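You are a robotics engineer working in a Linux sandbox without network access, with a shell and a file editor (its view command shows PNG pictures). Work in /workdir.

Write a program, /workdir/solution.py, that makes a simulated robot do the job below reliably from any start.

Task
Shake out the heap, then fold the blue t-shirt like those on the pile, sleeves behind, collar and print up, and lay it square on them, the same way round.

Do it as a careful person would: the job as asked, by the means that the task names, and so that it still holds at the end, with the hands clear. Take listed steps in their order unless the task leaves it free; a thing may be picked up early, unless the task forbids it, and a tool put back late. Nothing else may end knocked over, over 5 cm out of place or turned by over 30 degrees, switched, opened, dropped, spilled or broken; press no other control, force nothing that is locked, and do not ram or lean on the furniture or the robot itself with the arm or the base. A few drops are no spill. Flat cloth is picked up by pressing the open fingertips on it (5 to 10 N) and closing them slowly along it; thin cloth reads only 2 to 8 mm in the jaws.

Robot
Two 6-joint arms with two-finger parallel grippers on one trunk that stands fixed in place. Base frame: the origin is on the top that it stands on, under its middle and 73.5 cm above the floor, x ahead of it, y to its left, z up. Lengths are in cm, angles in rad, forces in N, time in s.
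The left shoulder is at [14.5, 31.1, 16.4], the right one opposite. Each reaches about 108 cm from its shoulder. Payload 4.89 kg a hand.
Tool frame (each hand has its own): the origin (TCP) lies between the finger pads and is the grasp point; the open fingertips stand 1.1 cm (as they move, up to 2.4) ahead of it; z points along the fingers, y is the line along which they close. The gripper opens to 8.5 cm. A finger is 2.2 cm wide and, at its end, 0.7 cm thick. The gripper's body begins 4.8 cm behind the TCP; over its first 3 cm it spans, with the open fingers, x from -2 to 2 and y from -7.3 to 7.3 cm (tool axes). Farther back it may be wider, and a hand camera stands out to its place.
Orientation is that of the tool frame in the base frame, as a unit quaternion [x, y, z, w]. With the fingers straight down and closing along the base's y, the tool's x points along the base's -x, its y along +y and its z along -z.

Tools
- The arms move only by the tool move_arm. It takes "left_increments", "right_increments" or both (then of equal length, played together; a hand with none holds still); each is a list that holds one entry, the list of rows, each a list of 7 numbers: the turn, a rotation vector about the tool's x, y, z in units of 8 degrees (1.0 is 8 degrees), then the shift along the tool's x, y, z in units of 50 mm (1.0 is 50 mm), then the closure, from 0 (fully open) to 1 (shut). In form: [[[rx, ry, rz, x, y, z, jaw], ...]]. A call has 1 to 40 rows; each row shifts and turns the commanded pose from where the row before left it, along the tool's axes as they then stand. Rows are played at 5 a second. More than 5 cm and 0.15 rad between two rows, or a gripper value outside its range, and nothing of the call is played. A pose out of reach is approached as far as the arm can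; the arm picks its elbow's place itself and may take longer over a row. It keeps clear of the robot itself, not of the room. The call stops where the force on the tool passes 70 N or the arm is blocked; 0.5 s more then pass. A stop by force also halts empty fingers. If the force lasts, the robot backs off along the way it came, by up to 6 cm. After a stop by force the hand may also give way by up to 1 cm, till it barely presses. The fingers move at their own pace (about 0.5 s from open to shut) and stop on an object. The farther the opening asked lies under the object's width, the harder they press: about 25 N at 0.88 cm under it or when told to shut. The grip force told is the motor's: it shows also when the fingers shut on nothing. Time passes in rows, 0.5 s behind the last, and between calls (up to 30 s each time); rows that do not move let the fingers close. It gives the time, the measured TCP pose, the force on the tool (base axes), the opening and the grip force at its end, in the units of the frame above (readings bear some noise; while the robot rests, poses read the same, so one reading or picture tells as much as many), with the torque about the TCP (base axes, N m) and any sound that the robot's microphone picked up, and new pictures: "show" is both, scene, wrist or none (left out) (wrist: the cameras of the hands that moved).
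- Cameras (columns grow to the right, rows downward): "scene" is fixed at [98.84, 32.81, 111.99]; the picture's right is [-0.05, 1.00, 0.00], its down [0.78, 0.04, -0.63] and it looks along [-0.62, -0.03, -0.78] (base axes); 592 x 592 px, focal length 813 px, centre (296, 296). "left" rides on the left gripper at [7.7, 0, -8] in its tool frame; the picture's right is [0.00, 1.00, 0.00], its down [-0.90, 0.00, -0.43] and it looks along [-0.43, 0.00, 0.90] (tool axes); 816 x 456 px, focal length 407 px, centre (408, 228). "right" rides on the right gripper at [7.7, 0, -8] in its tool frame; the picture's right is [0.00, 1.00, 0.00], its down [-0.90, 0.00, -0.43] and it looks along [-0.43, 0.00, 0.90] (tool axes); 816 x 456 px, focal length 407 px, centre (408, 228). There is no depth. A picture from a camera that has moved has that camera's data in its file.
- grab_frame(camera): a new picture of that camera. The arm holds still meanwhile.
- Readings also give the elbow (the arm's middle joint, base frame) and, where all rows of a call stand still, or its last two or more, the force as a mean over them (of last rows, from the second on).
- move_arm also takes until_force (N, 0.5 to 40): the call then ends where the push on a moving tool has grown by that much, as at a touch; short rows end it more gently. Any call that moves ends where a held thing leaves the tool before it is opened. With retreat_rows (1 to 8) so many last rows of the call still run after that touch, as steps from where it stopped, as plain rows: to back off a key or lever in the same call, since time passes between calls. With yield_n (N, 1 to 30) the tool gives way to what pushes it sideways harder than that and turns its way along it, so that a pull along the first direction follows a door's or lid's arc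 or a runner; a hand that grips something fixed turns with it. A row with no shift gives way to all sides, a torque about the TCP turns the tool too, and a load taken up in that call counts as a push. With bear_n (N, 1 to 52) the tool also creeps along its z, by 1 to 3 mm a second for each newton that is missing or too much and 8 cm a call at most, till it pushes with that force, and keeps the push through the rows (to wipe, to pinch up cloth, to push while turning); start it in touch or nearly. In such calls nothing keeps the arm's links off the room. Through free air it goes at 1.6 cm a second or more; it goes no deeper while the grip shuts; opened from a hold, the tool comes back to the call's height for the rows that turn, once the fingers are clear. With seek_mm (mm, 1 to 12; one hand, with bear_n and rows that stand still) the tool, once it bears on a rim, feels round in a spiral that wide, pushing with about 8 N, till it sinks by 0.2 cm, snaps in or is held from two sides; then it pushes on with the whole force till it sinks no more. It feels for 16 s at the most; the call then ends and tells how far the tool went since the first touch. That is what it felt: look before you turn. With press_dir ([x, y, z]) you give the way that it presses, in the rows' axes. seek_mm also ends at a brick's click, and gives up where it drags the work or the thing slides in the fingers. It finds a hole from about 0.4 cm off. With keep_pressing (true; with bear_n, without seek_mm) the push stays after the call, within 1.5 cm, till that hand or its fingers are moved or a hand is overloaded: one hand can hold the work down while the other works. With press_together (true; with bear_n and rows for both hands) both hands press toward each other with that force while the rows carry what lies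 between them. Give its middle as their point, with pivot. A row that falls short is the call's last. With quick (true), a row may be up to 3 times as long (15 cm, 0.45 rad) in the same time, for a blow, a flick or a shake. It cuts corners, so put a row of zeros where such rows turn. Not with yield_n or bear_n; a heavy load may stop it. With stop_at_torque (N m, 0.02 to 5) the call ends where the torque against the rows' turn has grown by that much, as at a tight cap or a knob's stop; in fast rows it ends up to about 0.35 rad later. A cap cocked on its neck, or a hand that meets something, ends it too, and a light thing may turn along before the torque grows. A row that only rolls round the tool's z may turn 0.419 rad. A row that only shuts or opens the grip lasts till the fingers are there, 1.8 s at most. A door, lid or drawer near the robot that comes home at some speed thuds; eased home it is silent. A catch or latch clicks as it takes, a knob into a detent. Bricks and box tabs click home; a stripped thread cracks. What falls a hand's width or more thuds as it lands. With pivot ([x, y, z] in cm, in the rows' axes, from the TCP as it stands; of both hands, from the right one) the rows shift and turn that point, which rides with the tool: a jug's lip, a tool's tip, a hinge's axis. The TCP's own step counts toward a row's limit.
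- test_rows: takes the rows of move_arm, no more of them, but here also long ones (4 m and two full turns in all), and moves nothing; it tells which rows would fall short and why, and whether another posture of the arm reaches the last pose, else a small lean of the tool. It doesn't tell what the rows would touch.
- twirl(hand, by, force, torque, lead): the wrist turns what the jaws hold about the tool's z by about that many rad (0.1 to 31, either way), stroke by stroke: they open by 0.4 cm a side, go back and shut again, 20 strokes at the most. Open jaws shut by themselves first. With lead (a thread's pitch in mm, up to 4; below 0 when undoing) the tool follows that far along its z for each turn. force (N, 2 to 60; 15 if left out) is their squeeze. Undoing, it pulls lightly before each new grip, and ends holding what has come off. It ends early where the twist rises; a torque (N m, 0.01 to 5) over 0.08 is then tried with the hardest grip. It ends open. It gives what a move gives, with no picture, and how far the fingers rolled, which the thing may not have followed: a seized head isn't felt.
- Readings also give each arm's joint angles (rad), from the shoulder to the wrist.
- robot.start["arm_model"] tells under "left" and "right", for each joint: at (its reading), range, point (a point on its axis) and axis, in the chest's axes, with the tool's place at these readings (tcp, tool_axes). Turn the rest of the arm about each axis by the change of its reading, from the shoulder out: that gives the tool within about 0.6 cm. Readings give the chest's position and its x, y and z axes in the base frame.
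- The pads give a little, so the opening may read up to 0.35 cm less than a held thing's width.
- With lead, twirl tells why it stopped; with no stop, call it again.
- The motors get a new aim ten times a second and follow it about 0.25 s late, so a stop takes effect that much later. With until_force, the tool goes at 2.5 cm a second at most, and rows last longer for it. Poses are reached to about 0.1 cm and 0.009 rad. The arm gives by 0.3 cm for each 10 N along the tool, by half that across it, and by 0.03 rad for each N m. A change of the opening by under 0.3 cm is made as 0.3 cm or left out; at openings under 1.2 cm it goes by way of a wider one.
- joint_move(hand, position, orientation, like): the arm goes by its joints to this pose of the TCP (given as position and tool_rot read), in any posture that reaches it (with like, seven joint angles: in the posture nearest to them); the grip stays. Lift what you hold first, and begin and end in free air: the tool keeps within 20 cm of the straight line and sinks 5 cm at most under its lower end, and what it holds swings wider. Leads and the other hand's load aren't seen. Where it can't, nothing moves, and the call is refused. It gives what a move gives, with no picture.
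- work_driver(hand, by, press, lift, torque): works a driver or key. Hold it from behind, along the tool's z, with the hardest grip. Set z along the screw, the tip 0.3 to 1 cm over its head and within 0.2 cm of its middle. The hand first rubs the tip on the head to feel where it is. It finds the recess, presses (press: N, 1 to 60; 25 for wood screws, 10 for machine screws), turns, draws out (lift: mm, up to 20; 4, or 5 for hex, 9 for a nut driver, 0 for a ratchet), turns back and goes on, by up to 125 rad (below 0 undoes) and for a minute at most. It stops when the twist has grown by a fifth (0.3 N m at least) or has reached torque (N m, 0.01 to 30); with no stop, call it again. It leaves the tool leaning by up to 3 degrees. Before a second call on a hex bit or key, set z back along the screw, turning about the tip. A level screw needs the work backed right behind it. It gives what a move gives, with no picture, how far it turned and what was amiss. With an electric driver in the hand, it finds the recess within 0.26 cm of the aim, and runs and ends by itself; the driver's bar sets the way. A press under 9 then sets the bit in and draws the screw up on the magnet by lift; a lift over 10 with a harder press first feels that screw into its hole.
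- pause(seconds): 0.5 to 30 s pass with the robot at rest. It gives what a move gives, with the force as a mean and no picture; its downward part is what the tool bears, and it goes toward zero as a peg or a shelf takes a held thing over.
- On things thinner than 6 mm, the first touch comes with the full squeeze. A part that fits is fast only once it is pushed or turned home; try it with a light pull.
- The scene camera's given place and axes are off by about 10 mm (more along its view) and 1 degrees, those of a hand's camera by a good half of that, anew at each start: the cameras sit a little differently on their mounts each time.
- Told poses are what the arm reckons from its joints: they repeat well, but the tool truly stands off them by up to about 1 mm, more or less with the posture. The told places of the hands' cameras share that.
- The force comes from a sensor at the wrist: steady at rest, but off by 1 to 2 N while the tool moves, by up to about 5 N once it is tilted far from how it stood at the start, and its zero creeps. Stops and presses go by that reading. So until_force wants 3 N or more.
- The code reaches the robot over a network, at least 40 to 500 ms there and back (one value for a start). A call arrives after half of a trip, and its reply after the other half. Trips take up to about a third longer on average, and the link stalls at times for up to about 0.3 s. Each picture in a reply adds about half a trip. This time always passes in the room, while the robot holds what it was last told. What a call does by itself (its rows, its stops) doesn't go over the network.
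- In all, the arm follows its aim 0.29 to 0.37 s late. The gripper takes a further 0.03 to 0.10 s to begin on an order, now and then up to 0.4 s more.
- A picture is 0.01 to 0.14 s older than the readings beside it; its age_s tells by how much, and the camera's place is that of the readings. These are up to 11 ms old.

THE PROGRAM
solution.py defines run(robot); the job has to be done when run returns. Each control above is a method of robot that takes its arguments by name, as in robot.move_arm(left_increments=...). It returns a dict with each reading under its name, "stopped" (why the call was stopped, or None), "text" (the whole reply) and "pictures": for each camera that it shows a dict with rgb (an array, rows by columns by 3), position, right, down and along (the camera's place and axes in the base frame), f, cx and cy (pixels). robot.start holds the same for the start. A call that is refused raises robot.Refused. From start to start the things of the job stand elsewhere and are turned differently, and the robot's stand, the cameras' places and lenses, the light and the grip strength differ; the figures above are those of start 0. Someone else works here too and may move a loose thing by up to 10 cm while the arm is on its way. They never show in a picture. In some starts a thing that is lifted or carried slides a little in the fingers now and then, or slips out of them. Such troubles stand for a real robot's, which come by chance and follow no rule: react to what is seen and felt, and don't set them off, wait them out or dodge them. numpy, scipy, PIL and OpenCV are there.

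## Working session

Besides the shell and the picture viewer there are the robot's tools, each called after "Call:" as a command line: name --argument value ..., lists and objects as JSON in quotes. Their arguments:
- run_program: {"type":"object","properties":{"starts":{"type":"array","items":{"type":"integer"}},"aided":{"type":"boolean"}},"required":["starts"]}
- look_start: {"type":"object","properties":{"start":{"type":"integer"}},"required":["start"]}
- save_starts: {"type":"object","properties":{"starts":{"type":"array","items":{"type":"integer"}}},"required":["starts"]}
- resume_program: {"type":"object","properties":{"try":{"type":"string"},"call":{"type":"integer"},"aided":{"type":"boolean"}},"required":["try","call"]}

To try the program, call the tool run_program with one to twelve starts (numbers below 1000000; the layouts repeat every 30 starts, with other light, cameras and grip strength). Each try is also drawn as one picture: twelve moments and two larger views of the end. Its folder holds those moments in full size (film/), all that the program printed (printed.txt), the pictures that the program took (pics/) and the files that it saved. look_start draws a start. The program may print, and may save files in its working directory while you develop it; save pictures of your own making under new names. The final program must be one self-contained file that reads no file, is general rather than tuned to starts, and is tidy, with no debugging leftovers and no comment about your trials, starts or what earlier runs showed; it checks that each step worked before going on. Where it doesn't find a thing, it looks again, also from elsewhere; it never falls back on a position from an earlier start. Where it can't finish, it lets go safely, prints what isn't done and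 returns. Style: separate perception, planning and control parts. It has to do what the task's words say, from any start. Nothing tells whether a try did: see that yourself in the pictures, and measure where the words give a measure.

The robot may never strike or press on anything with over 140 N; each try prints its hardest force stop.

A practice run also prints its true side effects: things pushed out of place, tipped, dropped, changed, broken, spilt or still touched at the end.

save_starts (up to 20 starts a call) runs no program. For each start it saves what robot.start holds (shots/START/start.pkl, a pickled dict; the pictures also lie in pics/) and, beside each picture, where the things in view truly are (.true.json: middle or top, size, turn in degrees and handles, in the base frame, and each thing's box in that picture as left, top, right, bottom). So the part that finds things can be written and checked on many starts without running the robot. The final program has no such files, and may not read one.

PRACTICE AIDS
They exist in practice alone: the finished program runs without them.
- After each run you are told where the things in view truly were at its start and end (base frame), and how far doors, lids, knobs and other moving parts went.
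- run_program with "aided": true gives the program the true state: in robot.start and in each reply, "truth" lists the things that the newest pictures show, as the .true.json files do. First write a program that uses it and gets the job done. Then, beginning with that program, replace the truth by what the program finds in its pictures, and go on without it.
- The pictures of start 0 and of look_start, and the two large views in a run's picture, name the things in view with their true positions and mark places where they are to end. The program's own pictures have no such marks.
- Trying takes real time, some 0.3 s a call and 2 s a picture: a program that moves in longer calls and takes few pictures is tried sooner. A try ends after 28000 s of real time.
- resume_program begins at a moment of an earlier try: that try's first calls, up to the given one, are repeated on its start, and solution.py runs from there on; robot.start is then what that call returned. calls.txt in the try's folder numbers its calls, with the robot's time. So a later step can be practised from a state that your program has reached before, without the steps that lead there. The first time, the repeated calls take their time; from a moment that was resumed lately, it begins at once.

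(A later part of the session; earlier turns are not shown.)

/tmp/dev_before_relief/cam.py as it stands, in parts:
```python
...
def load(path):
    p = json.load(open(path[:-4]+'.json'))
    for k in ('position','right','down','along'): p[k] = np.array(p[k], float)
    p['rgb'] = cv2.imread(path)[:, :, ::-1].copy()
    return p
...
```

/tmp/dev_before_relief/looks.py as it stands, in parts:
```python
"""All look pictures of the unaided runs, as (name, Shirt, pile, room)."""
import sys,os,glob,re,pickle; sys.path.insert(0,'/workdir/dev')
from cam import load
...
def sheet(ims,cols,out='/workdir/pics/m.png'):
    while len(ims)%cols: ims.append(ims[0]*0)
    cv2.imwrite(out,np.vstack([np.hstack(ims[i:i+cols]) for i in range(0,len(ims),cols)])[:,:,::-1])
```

View /workdir/pics/m.png

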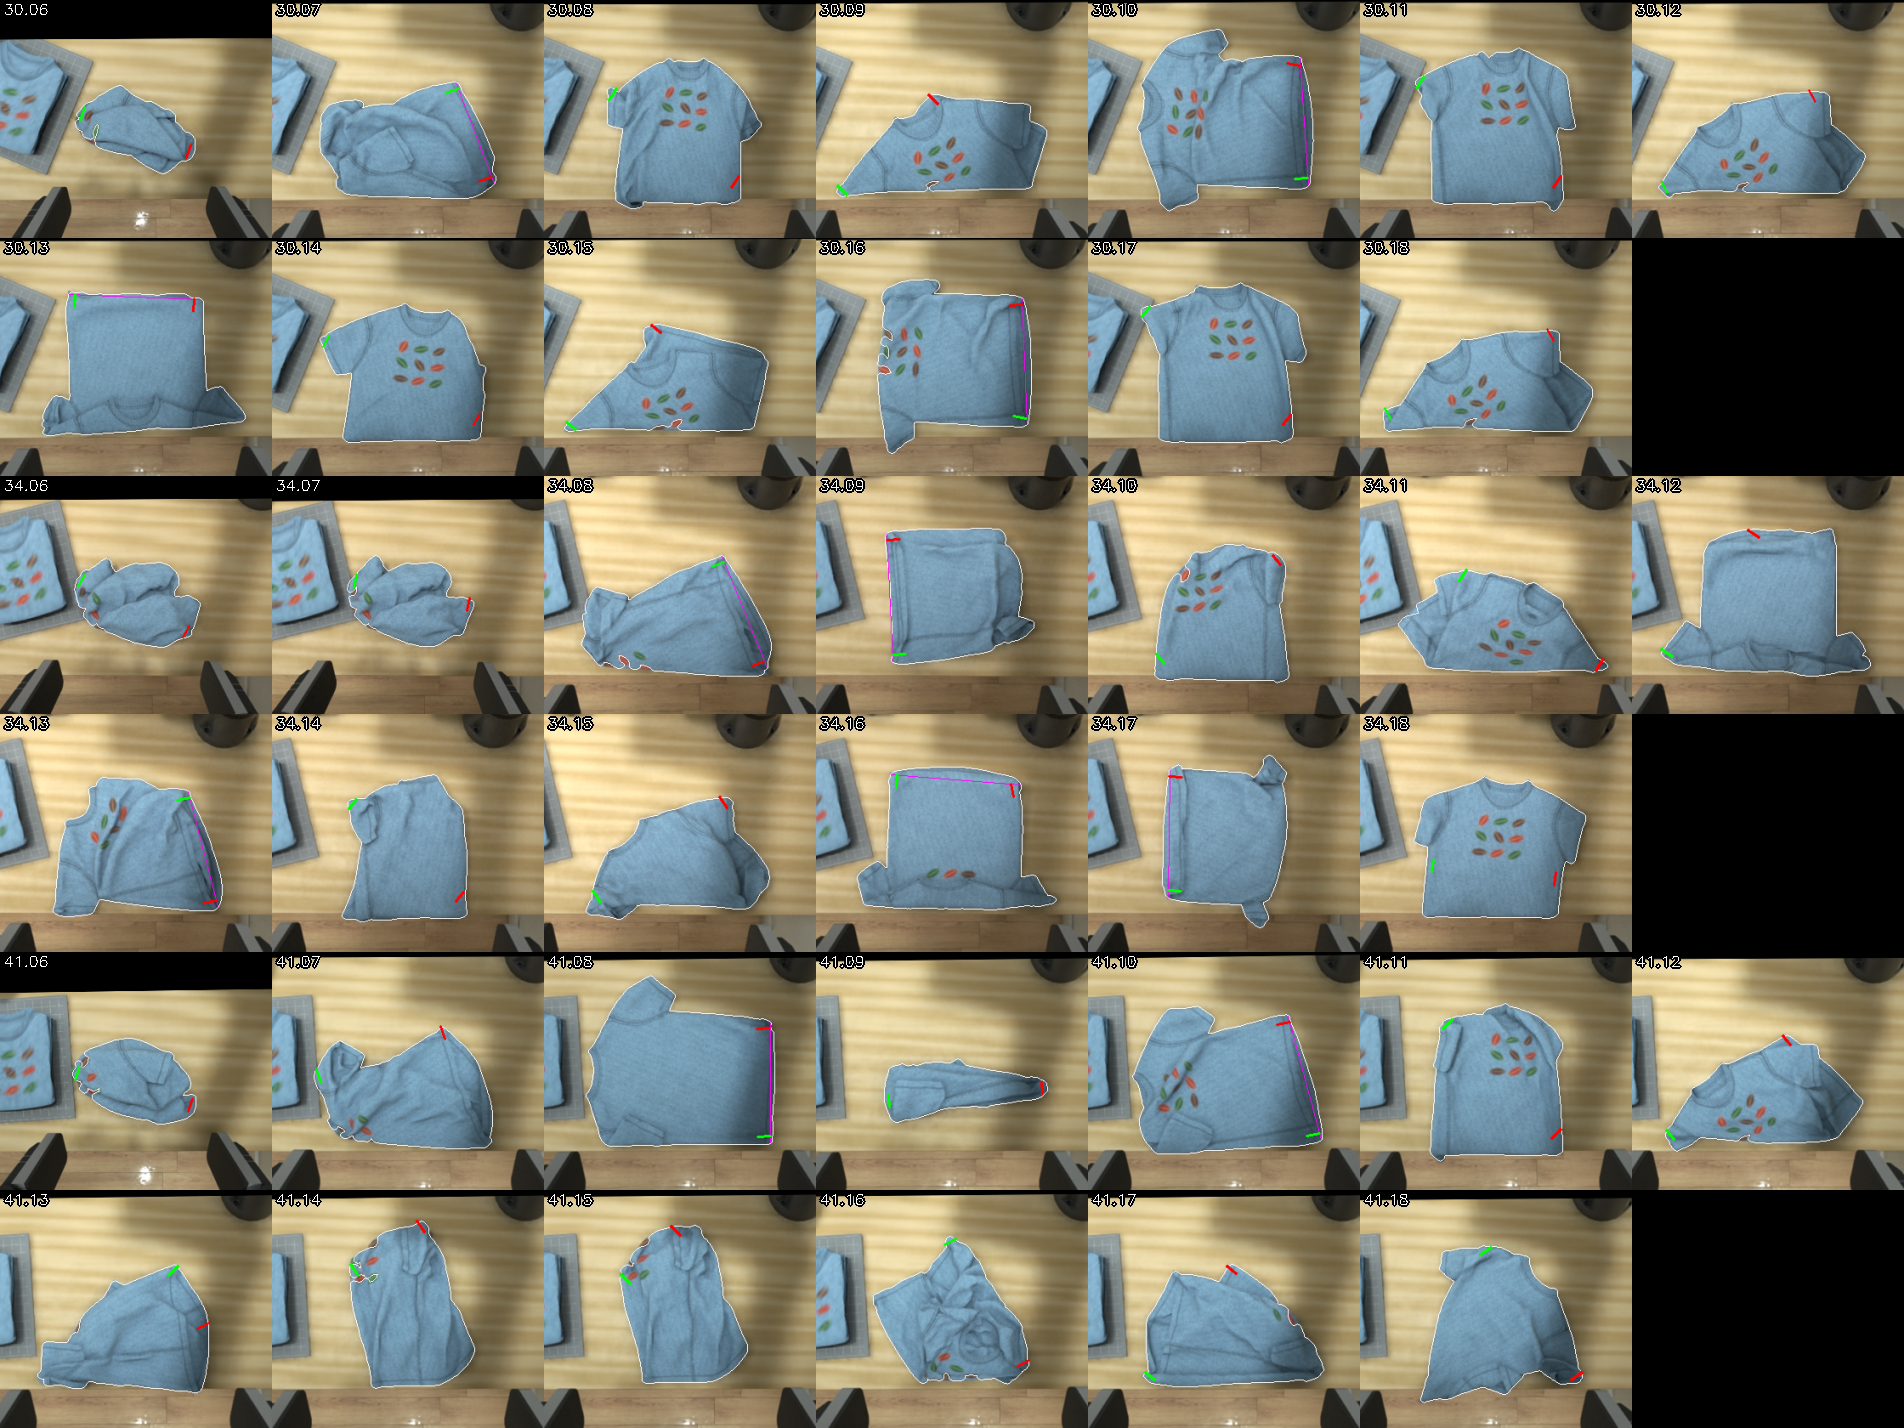

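```bash
cd /workdir; python3 - <<'E'
import sys; sys.path.insert(0,'/workdir/dev')
from looks import *
ims=[]
for run,k,t in (('022',45,'s0'),('022',48,'s0'),('022',33,'s0'),('022',46,'s0'),('023',35,'s0'),('023',39,'s0'),('023',43,'s0'),('023',56,'s0')):
    o=pickle.load(open(f'runs/{run}_start{k}/x_{t}.pkl','rb'))[3]['rgb'][215:335,240:500].astype('f4'); o=255*np.clip(o/np.median(o[10:30,100:160,2])*0.7,0,1)**0.55
    m=cv2.resize(o.astype('u1'),None,fx=2.6,fy=2.6,interpolation=cv2.INTER_CUBIC); cv2.putText(m,f'{run}.{k}',(3,14),0,0.5,(0,0,0),2); ims.append(m)
sheet(ims,2); print('ok')
E
```

```text
ok
```

```bash
cd /workdir; ls; ls dev; wc -l dev/p*.py; cat dev/build.sh; cat dev/p0*.py
```

```text
dev
pics
runs
shots
solution.py
start0
base0.py
build.sh
cam.py
dbg.py
dry.py
e1.py
e2.py
e2b.py
e3.py
e4.py
edit.py
ehelp.py
fake.py
fin.py
fin2.py
lib.py
lim.py
looks.py
mont.py
om.py
p0_head.py
p1_old.txt
p1_see.py
p2_arm.py
p3_plan.py
p4_ctl.py
p5_job.py
prof.py
rel.py
seq.py
seq2.py
x1.py
x2.py
x3.py
x4.py
x5.py
   56 dev/p0_head.py
  461 dev/p1_see.py
  327 dev/p2_arm.py
  195 dev/p3_plan.py
  127 dev/p4_ctl.py
  268 dev/p5_job.py
   14 dev/prof.py
 1448 total
#!/bin/bash
cd /workdir/dev; cat p0_head.py p1_see.py p2_arm.py $(ls p3_*.py 2>/dev/null) p4_ctl.py $(ls p5_*.py 2>/dev/null) > lib.py; cat lib.py "$@" > ../solution.py
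"""Shake out a heaped t-shirt, fold it like those on the pile and lay it on them.

Lengths are in cm and angles in rad, in the robot's base frame.
"""
from contextlib import suppress
from dataclasses import dataclass, replace
from itertools import combinations, permutations, product

import cv2
import numpy as np
from scipy import ndimage
from scipy.optimize import least_squares, minimize
from scipy.spatial.transform import Rotation

HANDS = ("left", "right")
DEG = np.pi / 180
UP = np.array([0.0, 0.0, 1.0])


class Setback(Exception):
    """A step did not work; the job may still be done another way."""


class NoWay(Setback):
    """The arms cannot get there."""


def unit(v):
    v = np.asarray(v, float)
    return v / (np.linalg.norm(v, axis=-1, keepdims=True) + 1e-12)


def wrap(angle):
    return (angle + np.pi) % (2 * np.pi) - np.pi


def heading(v):
    return float(np.arctan2(v[1], v[0]))


def direction(angle):
    return np.array([np.cos(angle), np.sin(angle)])


def across(v):
    """The flat vector v turned a quarter to the left."""
    return np.array([-v[1], v[0]])


def at(xy, z):
    return np.array([xy[0], xy[1], z], float)


def other(hand):
    return "left" if hand == "right" else "right"
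```

```bash
cd /workdir; cat dev/p3_plan.py
```

```text
# ======================================================================================
# Planning: where to hold the shirt and how to lay it down
# ======================================================================================

WIDE_SPAN = 41.0                     # hands that get farther apart than this hold opposite ends
FOLD_GRIP = 5.0                      # an opening that gathers all layers of the halved shirt


@dataclass
class Hold:
    """A pinch for each hand, and the stations that the cloth then goes through."""
    left: np.ndarray
    right: np.ndarray
    stations: list
    opening: float = 3.0
    slack: float = 0.0
    span: float = None               # how far apart the hands will be, if not as they pinch
    cost: float = 0.0


@dataclass
class Lane:
    """The free stretch of table left of the pile, where the shirt is laid out."""
    y: float
    front: float
    beside_pile: float

    @staticmethod
    def beside(pile, room):
        free = max(pile.frame.origin[1] + 15, -12)
        return Lane(min(free + 21, 27), min(room.front, 53), free)

    def outward(self, shift, depth, start, end, spare):
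        """Stations that let cloth of that depth hang free, then lay it from x = start to x = end."""
        middle, inner, outer = (np.array([x, self.y + shift]) for x in (36.0, start, end))
        return [Station(middle, depth + spare + 5), Station(inner, depth + spare + 1),
                Station(inner, depth), Station(outer, 1.0)]

    def spreading(self, span):
        """Cloth held by opposite ends hangs less deep than otherwise."""
        depth, start = (33, 17) if span > WIDE_SPAN else (39, 13)
        return self.outward(0, depth, start, self.front - 3, 0)

    def flattening(self):
        """For the shirt held by its hem, which ends up over the table's edge."""
        return self.outward(-2, SHIRT_LENGTH, 12.5, self.front + 5.5, 3)

    def halving(self):
        """For the shirt held across its middle."""
        return self.outward(-1, SHIRT_LENGTH / 2 + 2, 20, self.front - 4.5, 4)

    def turning(self):
        """Lays the shirt held by its hem crosswise, so that the hands can then change corners."""
        end = max(self.beside_pile + 6, 8)
        return [Station(np.array([34.0, end + shift]), z, 0.0)
                for shift, z in ((22, SHIRT_LENGTH + 1), (22, 24), (0, 1))]


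def either_way(a, b, *details, **more):
    return [Hold(a, b, *details, **more), Hold(b, a, *details, **more)]


def spreading_holds(shirt, lane, ends=None, keep=None):
    """Holds that open a crumpled shirt further.

    With nothing known, they take the tips farthest apart. If it was just laid down by these ends, what hung
    lowest is a corner of the shirt: they take that, and the end to keep or else the one farther from it.
    """
    tips = shirt.tips()
    pairs = [(-0.5 * np.linalg.norm(a - b), a, b) for a, b in combinations(tips, 2)]
    if ends is not None and len(tips):
        depths = np.abs((tips - ends[0]) @ across(unit(ends[1] - ends[0])))
        apex = tips[np.argmax(depths)]
        if depths.max() > 9:
            outward = [unit(end - np.mean(ends, 0)) for end in ends]
            partners = [tips[np.argmax(tips @ way)] for way in outward]
            pairs += [(-40 - 5 * (k == keep) - 0.1 * np.linalg.norm(apex - tip), apex, tip)
                      for k, tip in enumerate(partners)]
    holds = []
    for cost, a, b in sorted(pairs, key=lambda pair: pair[0]):
        fresh = all(np.linalg.norm(a - hold.left) + np.linalg.norm(b - hold.right) > 4 for hold in holds)
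        if fresh and np.linalg.norm(a - b) > 14 and len(holds) < 10:
            holds += either_way(a, b, lane.spreading(WIDE_SPAN + 5), slack=60 * DEG, span=WIDE_SPAN + 5, cost=2 * cost)
    return holds


def hem_holds(shirt, hem, lane, left_near=None):
    """Holds at the hem's two corners; the left hand takes the one by left_near, if that is given."""
    a, b = hem
    along = unit(b - a)
    a, b = (shirt.nearest(corner + 1.5 * (across(along) + sign * along), 1.4) for corner, sign in ((a, 1), (b, -1)))
    holds = either_way(a, b, lane.flattening(), slack=45 * DEG)
    if left_near is None:
        return holds
    return [min(holds, key=lambda hold: np.linalg.norm(hold.left - left_near))]


def halving_holds(shirt, pile, lane):
    """The hold at both sides of the flat shirt, on the line where the pile's shirts are folded under."""
    down = pile.half[0] + 0.2
    left, right = (shirt.frame.outer([down, shirt.reach(down, 0, sign * SIDEWAYS) - 1.5 * sign]) for sign in (1, -1))
    return [Hold(left, right, lane.halving(), slack=15 * DEG)]


def zigzag(pile, side, middle, turn):
    """The stations that lay the halved shirt, held along one side's fold line, on the pile.

    The far side touches down first, with its stiff lower end led a little ahead, and the chest is laid back
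    over it. The near side is drawn under at the end, by fingers that lean so as to lay their pinch flat.
    """
    half, top = pile.half[1], pile.top + 0.8
    turning_z = top + 2 * half + 2.5 - FOLD_GRIP / 2
    inward = -side * pile.frame.axes[1]
    places = ((6.6, top + 37, 0, 0), (6.6, turning_z + 16, -6, 0), (0.6 - half, turning_z, -6, 0),
              (half - 1.6, top + 1, 1.5, 40))
    return [Station(pile.frame.outer([middle, side * sideways]), z, pile.frame.angle + turn + side * skew * DEG,
                    tuple(lean * DEG * inward)) for sideways, z, skew, lean in places]


def stacking_holds(shirt, pile):
    """Holds along either side's fold line of the halved shirt, for laying it on the pile."""
    holds = []
    for side in (1, -1):
        line = side * (pile.half[1] + 0.4)
        collar_end = max(-pile.half[0], shirt.reach(0, line, -DOWN)) + 2.0
        fold_end = shirt.reach(0, line, DOWN) - 1.8
        overhang = shirt.reach(0, 0, DOWN) - pile.half[0]
        middle = (collar_end + fold_end) / 2 - overhang / 2 - 1.0
        ends = [shirt.frame.outer([down, line]) for down in (collar_end, fold_end)]
        lifted = shirt.frame.outer([middle, line - side * 8])
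        for left, right, turn in ((*ends, np.pi), (*ends[::-1], 0.0)):
            stations = [Station(lifted, z, shirt.frame.angle + turn) for z in (26, pile.top + 38)]
            holds.append(Hold(left, right, stations + zigzag(pile, side, middle, turn), FOLD_GRIP,
                              cost=0 if side == 1 else 4))
    return holds


def patting_grips(pile, bump):
    """Where the open fingertips press a bump down: from the shirt's middle outward."""
    down, sideways = np.clip(bump, [5.5, 1.5] - pile.half, pile.half - [5.5, 1.5])
    return [Grip(at(pile.frame.outer([down, sideways - np.sign(sideways) * inside]), pile.top),
                 pile.frame.angle + np.pi / 2, 30 * DEG, 6.5) for inside in (2, 0)]


def just_lifted(poses):
    left, right = (poses[hand].point for hand in HANDS)
    return Station((left + right)[:2] / 2, 5, heading(left - right))


def thinned(path, most):
    return [path[k] for k in np.unique(np.linspace(0, len(path) - 1, most).round().astype(int))]


def choose_hold(planner, now, holds, can_play):
    """The cheapest hold that both hands can take and carry through its stations, and the hands' poses for it."""
    ways = []
    for hold in holds:
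        line = heading(hold.left - hold.right)
        turn = abs(wrap(hold.stations[-1].angle - line))
        if turn < 135 * DEG:
            grips = {hand: Grip(at(point, 0), line, hold.slack, hold.opening)
                     for hand, point in zip(HANDS, (hold.left, hold.right))}
            ways += [(cost + hold.cost + 0.3 * turn, hold, poses) for cost, poses in planner.pinch_poses(grips)]
    for _, hold, poses in sorted(ways, key=lambda way: way[0])[:12]:
        try:
            approach = planner.travel(now, above(poses))
            carry = planner.route(poses, through(poses, [just_lifted(poses), *hold.stations], hold.span),
                                  hanging=True, **CAREFUL)
        except NoWay:
            continue
        if can_play({hand: thinned(approach[hand], 13) + [poses[hand]] + thinned(carry[hand], 26) for hand in HANDS}):
            return hold, poses
    raise NoWay("no hold for both hands")


def choose_pinch(planner, grips, partners):
    """The hand and pose for the first of these grips that either hand reaches well."""
    ways = []
    for (rank, grip), hand, flip in product(enumerate(grips), HANDS, (0, np.pi)):
        try:
            pose, cost = planner.pinch_pose(hand, grip, flip, partners[other(hand)])
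        except NoWay:
            continue
        ways.append((cost + 0.5 * rank, hand, pose))
    if not ways:
        raise NoWay("neither hand reaches the shirt")
    return min(ways, key=lambda way: way[0])[1:]


def trailing(hand, lane):
    """Goals that let the shirt hang from one hand and then trail it out along the lane."""
    side = 1 if hand == "left" else -1
    points = (np.array([36.0, lane.y + side * shift, z]) for shift, z in ((0, 52), (-10, 44), (22, 1.5)))
    return [{hand: Pose(point, neutral_yaw(hand, point), np.zeros(2), 0.0, True)} for point in points]
```

```bash
cd /workdir; cat dev/p4_ctl.py; cat dev/p5_job.py
```

```text
# ======================================================================================
# Control: moving the hands
# ======================================================================================

PRESS = 7.0                          # N, for pinching flat cloth
PAT = 4.0                            # N, for smoothing it down


class Hands:
    """Plays planned paths on the robot and keeps track of what the hands do."""

    def __init__(self, robot, planner):
        self.robot, self.planner, self.readings = robot, planner, robot.start
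        self.opening = {h: 0.0 if robot.start[f"{h}_width"] < 2 else robot.start[f"{h}_width"] for h in HANDS}

    def tool(self, hand):
        return np.array(self.readings[f"{hand}_position"], float), Rotation.from_quat(self.readings[f"{hand}_tool_rot"])

    def pose(self, hand):
        return Pose.of_tool(hand, *self.tool(hand), self.opening[hand])

    def poses(self):
        return {h: self.pose(h) for h in HANDS}

    def holds(self, hand):
        return self.opening[hand] == 0 and self.readings[f"{hand}_width"] > 0.07

    def rows(self, hand, path):
        place, rotation = self.tool(hand)
        rows = []
        for pose in path:
            turn = (rotation.inv() * pose.rotation()).as_rotvec() / (8 * DEG)
            shift = rotation.inv().apply(pose.tcp() - place) / 5
            closure = np.clip(1 - pose.opening / FULL_OPENING, 0, 1)
            rows.append([float(v) for v in (*turn, *shift, closure)])
            place, rotation = pose.tcp(), pose.rotation()
        return rows

    def can_play(self, paths):
        """Whether the robot itself finds all rows of these paths within reach."""
        try:
            reply = self.robot.test_rows(**{f"{h}_increments": [self.rows(h, path)] for h, path in paths.items()})
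        except self.robot.Refused:
            return True
        return "fall short" not in reply["text"]

    def play(self, paths, rest=0, exact=True, **options):
        """Plays rows of poses; unless the call is meant to end early, it has to arrive."""
        paths = {h: path + path[-1:] * rest for h, path in paths.items()}
        count = len(next(iter(paths.values())))
        for start in range(0, count, 38):
            part = {h: path[start:start + 38] for h, path in paths.items()}
            rows = {h: self.rows(h, path) for h, path in part.items()}
            longest = np.abs([[np.linalg.norm(r[:3]) * 8 * DEG / 0.15, np.linalg.norm(r[3:6])]
                              for hand_rows in rows.values() for r in hand_rows]).max()
            extra = {"quick": True} if longest > 0.995 else {}
            try:
                self.readings = self.robot.move_arm(**{f"{h}_increments": [r] for h, r in rows.items()},
                                                    **options, **extra)
            except self.robot.Refused as refusal:
                raise NoWay(str(refusal))
            for hand, path in part.items():
                self.opening[hand] = path[-1].opening
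            if exact:
                for hand, path in part.items():
                    if np.linalg.norm(self.tool(hand)[0] - path[-1].tcp()) > 1.5:
                        raise Setback(f"the {hand} hand fell short ({self.readings['stopped']})")

    def move(self, *stops, pace=CAREFUL, hanging=False, drape=None, **options):
        self.play(self.planner.route(self.poses(), stops, hanging=hanging, drape=drape, **pace), **options)

    def travel(self, goals):
        self.play(self.planner.travel(self.poses(), goals))

    def untwist(self, hand):
        """Brings a wrist that stands the other way round into the usual posture."""
        if self.readings[f"{hand}_joint angles"][5] > 0:
            return
        pose = resting_pose(hand, self.opening[hand])
        joints = [float(v) for v in postures(hand, [pose])[0][0]]
        try:
            self.readings = self.robot.joint_move(hand=hand, position=[float(v) for v in pose.tcp()],
                                                  orientation=[float(v) for v in pose.rotation().as_quat()],
                                                  like=joints[:2] + [0.0] + joints[2:])
        except self.robot.Refused as refusal:
            raise NoWay(str(refusal))

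    def pinch(self, poses):
        """Presses the open fingertips on the cloth and shuts them slowly along it."""
        self.travel(above(poses))
        self.move(above(poses, 0.5), pace=GENTLE, exact=False)
        paths = {h: [replace(self.pose(h), opening=p.opening * share) for share in (1, 1, 0.6, 0.3, 0)]
                 for h, p in poses.items()}
        self.play(paths, rest=5, exact=False, bear_n=PRESS)
        self.play({h: [self.pose(h).shifted(UP * 0.6)] for h in poses}, rest=3, exact=False)
        if not all(self.holds(h) for h in poses):
            raise Setback("a pinch came up empty")

    def pat(self, hand, pose):
        """Brings the open fingertips down toward the pose until they press lightly, and lifts them again."""
        over = above({hand: pose}, 6.0)
        self.travel(over)
        self.move({hand: pose}, pace=CREEPING, exact=False, until_force=PAT)
        self.move(over)

    def let_go(self, hands=HANDS, opening=2.5):
        """Opens the fingers a little and draws them out along their own line."""
        paths = {}
        for hand in hands:
            pose = replace(self.pose(hand), opening=opening)
            back = -pose.rotation().apply(UP)
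            paths[hand] = [pose, pose, pose.shifted(2 * back), pose.shifted(4 * back + UP * 2)]
        self.play(paths, exact=False)

    def carry(self, stations, span=None, **options):
        """Takes the cloth that hangs from both hands through the stations."""
        self.move(*through(self.poses(), stations, span), hanging=True, **options)
        if not all(self.holds(h) for h in HANDS):
            raise Setback("the cloth slipped out of a hand")

    def span(self):
        return float(np.linalg.norm(self.pose("left").point - self.pose("right").point))

    def shake(self, hands):
        beats = [(3, 0, 7), (-3, 0, -5)] * 2 + [(0, 0, 0)]
        self.play({h: [self.pose(h).shifted(np.array(beat)) for beat in beats] for h in hands}, exact=False)

# ======================================================================================
# The job
# ======================================================================================

MOST_STEPS = 36
MOST_SETBACKS = 10
STEPS_TO_REFOLD = 12
PILE_VIEWS = (((0, 6), -60 * DEG), ((10, 8), 60 * DEG), ((6, 0), 0.0))       # the camera's offset and the hand's yaw


@dataclass
class Laid:
    """How the shirt was last put down: by which step, from which two places, and which of them was a corner."""
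    step: str = "nothing"
    ends: np.ndarray = None
    corner: int = None


class Job:
    """Looks at the shirt, does the step that its state calls for, and so on until it lies on the pile."""

    def __init__(self, robot):
        self.robot = robot
        left = robot.start["left_position"][1]
        self.planner = Planner(Room(front=52.0, left=max(54.0, left + 6), back=BACK_LIMIT))
        self.hands = Hands(robot, self.planner)
        self.mount, self.pile, self.laid = np.zeros(6), None, Laid()

    @property
    def room(self):
        return self.planner.room

    @property
    def lane(self):
        return Lane.beside(self.pile, self.room)

    def parked(self, hand):
        y = 40.0 if hand == "left" else min(-45.0, self.pile.frame.origin[1] - 18 if self.pile else 0)
        return Pose(np.array([44.0, y, 46.0]), 0.0, np.zeros(2), 3.0)

    def picture(self, eye, target, yaw=0.0):
        """A picture from the left hand, with the right one out of the way."""
        parked = self.parked("right")
        self.hands.travel({"left": self.planner.viewpoint(eye, target, yaw, parked), "right": parked})
        return self.robot.grab_frame(camera="left")["pictures"]["left"]

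    def top_view(self, data, z):
        return TopView(Picture(data, self.mount), z)

    def over_table(self, y):
        return self.picture([self.room.front - 9, y, 62], [self.room.front - 11, y, 0])

    def over_pile(self, aside, yaw):
        middle = self.pile.frame.origin
        return self.picture(at(middle + aside, 42), at(middle, self.pile.top), yaw)

    def survey(self):
        """Finds the table's edges and the pile, and calibrates the left camera on the pile's print."""
        for hand in HANDS:
            self.hands.untwist(hand)
        for y in (20, 10, 28):
            table = self.over_table(y)
            room = find_room(self.top_view(table, 0))
            if room:
                self.planner.room = room
                break
        else:
            raise Setback("the table's edges were not found")
        for y in (-8, -30, 15, -50):
            pictures = [self.picture([44, 6, 58], [36, y, 0])]
            self.pile = find_pile(self.top_view(pictures[0], 4.0))
            if self.pile is None:
                continue
            pictures += [self.over_pile(*place) for place in PILE_VIEWS]
            fit = calibrate(pictures, self.pile)
            if fit and fit[2] < 0.1:
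                self.mount = fit[0]
                self.pile = find_pile(self.top_view(pictures[-1], fit[1]))
                if self.pile:
                    self.planner.room = find_room(self.top_view(table, 0)) or room
                    return
        raise Setback("the pile was not found")

    def check_pile(self):
        """Finds the pile's print again, in case the pile was moved; tells whether it shows."""
        for place in PILE_VIEWS[::-1]:
            view = self.top_view(self.over_pile(*place), self.pile.top)
            match = match_print(self.pile.marks, view.marks(view.cloth() & self.pile.covers(CELLS, 11)))
            if match is not None and len(match.pairs) >= 6 and match.misfit < 0.2:
                self.pile = replace(self.pile, frame=match.frame)
                return True
        return False

    def look(self):
        """The shirt, seen from over the lane or elsewhere; a small heap is seen again from right above."""
        for shift in (0, 16, -16):
            shirt = find_shirt(self.top_view(self.over_table(self.lane.y + shift), 0.6), self.pile, self.room)
            if shirt is None:
                continue
            size = np.ptp(shirt.points, axis=0)
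            if size.max() < 30 or shirt.cut.sum() > 3 * SCALE ** 2:
                height = np.clip(1.1 * size.max() + 14, 42, 62)
                data = self.picture(at(shirt.centre + [0.15 * height, 0], height), at(shirt.centre + [4, 0], 0))
                shirt = find_shirt(self.top_view(data, 0.6), self.pile, self.room) or shirt
            return shirt
        return None

    def take(self, holds):
        """Pinches the best of the holds and lifts the shirt to its first station."""
        hold, poses = choose_hold(self.planner, self.hands.poses(), holds, self.hands.can_play)
        self.hands.pinch(poses)
        self.laid, span = Laid(), self.hands.span()
        self.hands.carry([just_lifted(self.hands.poses()), hold.stations[0]], span)
        return hold, span

    def put_down(self, step, stations, span, corner=None, pace=CAREFUL):
        self.hands.carry(stations, span, pace=pace)
        self.laid = Laid(step, np.array([self.hands.pose(hand).point[:2] for hand in HANDS]), corner)
        self.hands.let_go()

    def shake_out(self, shirt):
        """Takes the shirt by two tips, pulls it taut, shakes it and spreads it out."""
        ends = self.laid.ends if self.laid.step == "shaken out" else None
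        hold, _ = self.take(spreading_holds(shirt, self.lane, ends, self.laid.corner))
        corner = None
        if ends is not None:
            corner = int(np.argmax([np.linalg.norm(ends - point, axis=1).min() for point in (hold.left, hold.right)]))
        self.hands.carry(hold.stations[:1], 1.2 * SHIRT_LENGTH, exact=False, until_force=3)
        span = self.hands.span() - 1
        stations = self.lane.spreading(span)
        self.hands.carry(stations[:1], span)
        self.hands.shake(HANDS)
        self.put_down("shaken out", stations[1:], span, corner)

    def lay_flat(self, shirt, hem):
        """Shakes the shirt by its hem and lays it face up; if it would lie face down, lays it to change hands."""
        turned, face_down = self.laid.step == "turned", self.laid.step == "laid flat" and not len(shirt.marks)
        hold, span = self.take(hem_holds(shirt, hem, self.lane, self.laid.ends[1] if turned else None))
        self.hands.shake(HANDS)
        scene = Picture(self.robot.grab_frame(camera="scene")["pictures"]["scene"])
        if face_down or shows_print(scene, *(self.hands.pose(hand).point for hand in HANDS)):
            self.put_down("turned", self.lane.turning(), span)
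        else:
            self.put_down("laid flat", hold.stations[1:], span + 0.7)

    def fold_in_half(self, shirt):
        """Lifts the flat shirt across its middle and lays it down with its lower half underneath."""
        hold, span = self.take(halving_holds(shirt, self.pile, self.lane))
        self.put_down("halved", hold.stations[1:], span + 0.5)

    def fold_onto_pile(self, shirt):
        """Folds both sides and sleeves behind while it lays the halved shirt on the pile."""
        hold, span = self.take(stacking_holds(shirt, self.pile))
        self.hands.carry(hold.stations[1:3], span + 1, rest=10)
        self.hands.carry(hold.stations[3:5], span + 1, rest=2, pace=GENTLE, drape=self.pile.frame.axes[1])
        self.put_down("stacked", hold.stations[5:], span + 1, pace=GENTLE)

    def one_hand(self, grips):
        """The hand and pose for one of these grips; the other hand gets out of the way."""
        hand, pose = choose_pinch(self.planner, grips, {hand: self.parked(hand) for hand in HANDS})
        self.hands.travel({other(hand): self.parked(other(hand))})
        return hand, pose

    def inspect(self):
        """Where the shirt on the pile stands up, and what is wrong with it."""
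        pictures = [Picture(self.over_pile(*place), self.mount) for place in PILE_VIEWS]
        relief = Relief(pictures, self.pile)
        return relief.bumps(), fault_on_pile(TopView(pictures[-1], self.pile.top + 1.8), relief, self.pile)

    def smooth_down(self):
        """Pats the shirt on the pile where it stands up; tells what is then wrong with it, or None."""
        bumps, fault = self.inspect()
        for bump in bumps:
            for grip in patting_grips(self.pile, bump):
                with suppress(Setback):
                    self.hands.pat(*self.one_hand([grip]))
        return self.inspect()[1] if bumps else fault

    def trail_out(self, hand):
        """Shakes the shirt that hangs from one hand, and trails it out along the lane."""
        self.hands.travel({other(hand): self.parked(other(hand))})
        stops = trailing(hand, self.lane)
        pose = self.hands.pose(hand)
        self.hands.move({hand: pose.shifted(UP * max(30 - pose.point[2], 0), free=True)}, stops[0])
        self.hands.shake([hand])
        self.hands.move(*stops[1:])
        self.hands.let_go([hand])
        self.laid = Laid("trailed out")

    def fetch(self, points, z=0.0):
        """Picks the shirt up with one hand at one of these points and brings it into the lane."""
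        hand, pose = self.one_hand([Grip(at(point, z), 0.0, 90 * DEG) for point in points])
        self.hands.pinch({hand: pose})
        self.trail_out(hand)

    def recover(self):
        """Empties the hands after a setback; a shirt that hangs from one is laid down first."""
        hand = next((hand for hand in HANDS if self.hands.holds(hand) and self.hands.pose(hand).point[2] > 9), None)
        if hand:
            self.hands.let_go([other(hand)])
            with suppress(Setback):
                return self.trail_out(hand)
            with suppress(Setback):
                pose = self.hands.pose(hand)
                self.hands.move({hand: pose.shifted(UP * (HOVER - pose.point[2]), free=True)})
        self.hands.let_go()

    def take_off_pile(self):
        """Brings the shirt back from the pile into the lane."""
        places = ((0, 0), (4, 0), (-4, 0), (0, 4), (0, -4))
        self.fetch([self.pile.frame.outer(place) for place in places], self.pile.top + 1)

    def step(self):
        """Does what the shirt's state calls for."""
        last = self.laid.step
        if last == "stacked":
            return self.take_off_pile()
        pile_shows, shirt = self.check_pile(), self.look()
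        if shirt is None and pile_shows:
            raise Setback("the shirt was not found")
        if shirt is None:
            return self.take_off_pile()
        hem = find_hem(shirt, self.room, last not in ("laid flat", "halved"), self.laid.ends if last == "turned" else None)
        try:
            if last == "halved" and pile_shows and lies_halved(shirt, self.pile):
                self.fold_onto_pile(shirt)
            elif last == "laid flat" and lies_flat(shirt, self.pile):
                self.fold_in_half(shirt)
            elif hem:
                self.lay_flat(shirt, hem)
            else:
                self.shake_out(shirt)
        except NoWay:
            if any(self.hands.holds(hand) for hand in HANDS):
                raise
            self.fetch(sorted(shirt.tips(), key=lambda tip: -np.linalg.norm(tip - shirt.centre)))

    def work(self):
        self.survey()
        setbacks = 0
        for steps_left in reversed(range(MOST_STEPS)):
            try:
                self.step()
            except Setback as setback:
                self.recover()
                setbacks += 1
                if setbacks == MOST_SETBACKS:
                    raise
                print(f"setback: {setback}")
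                continue
            print(f"shirt {self.laid.step}")
            if self.laid.step == "stacked":
                fault = self.smooth_down()
                if fault is None:
                    return
                if steps_left < STEPS_TO_REFOLD:
                    raise Setback(f"the shirt is on the pile, but {fault}")
                print(f"{fault}: folding it again")
        raise Setback("the shirt is not folded on the pile")


def run(robot):
    job = Job(robot)
    try:
        job.work()
    except Setback as setback:
        print(f"Not done: {setback}.")
```

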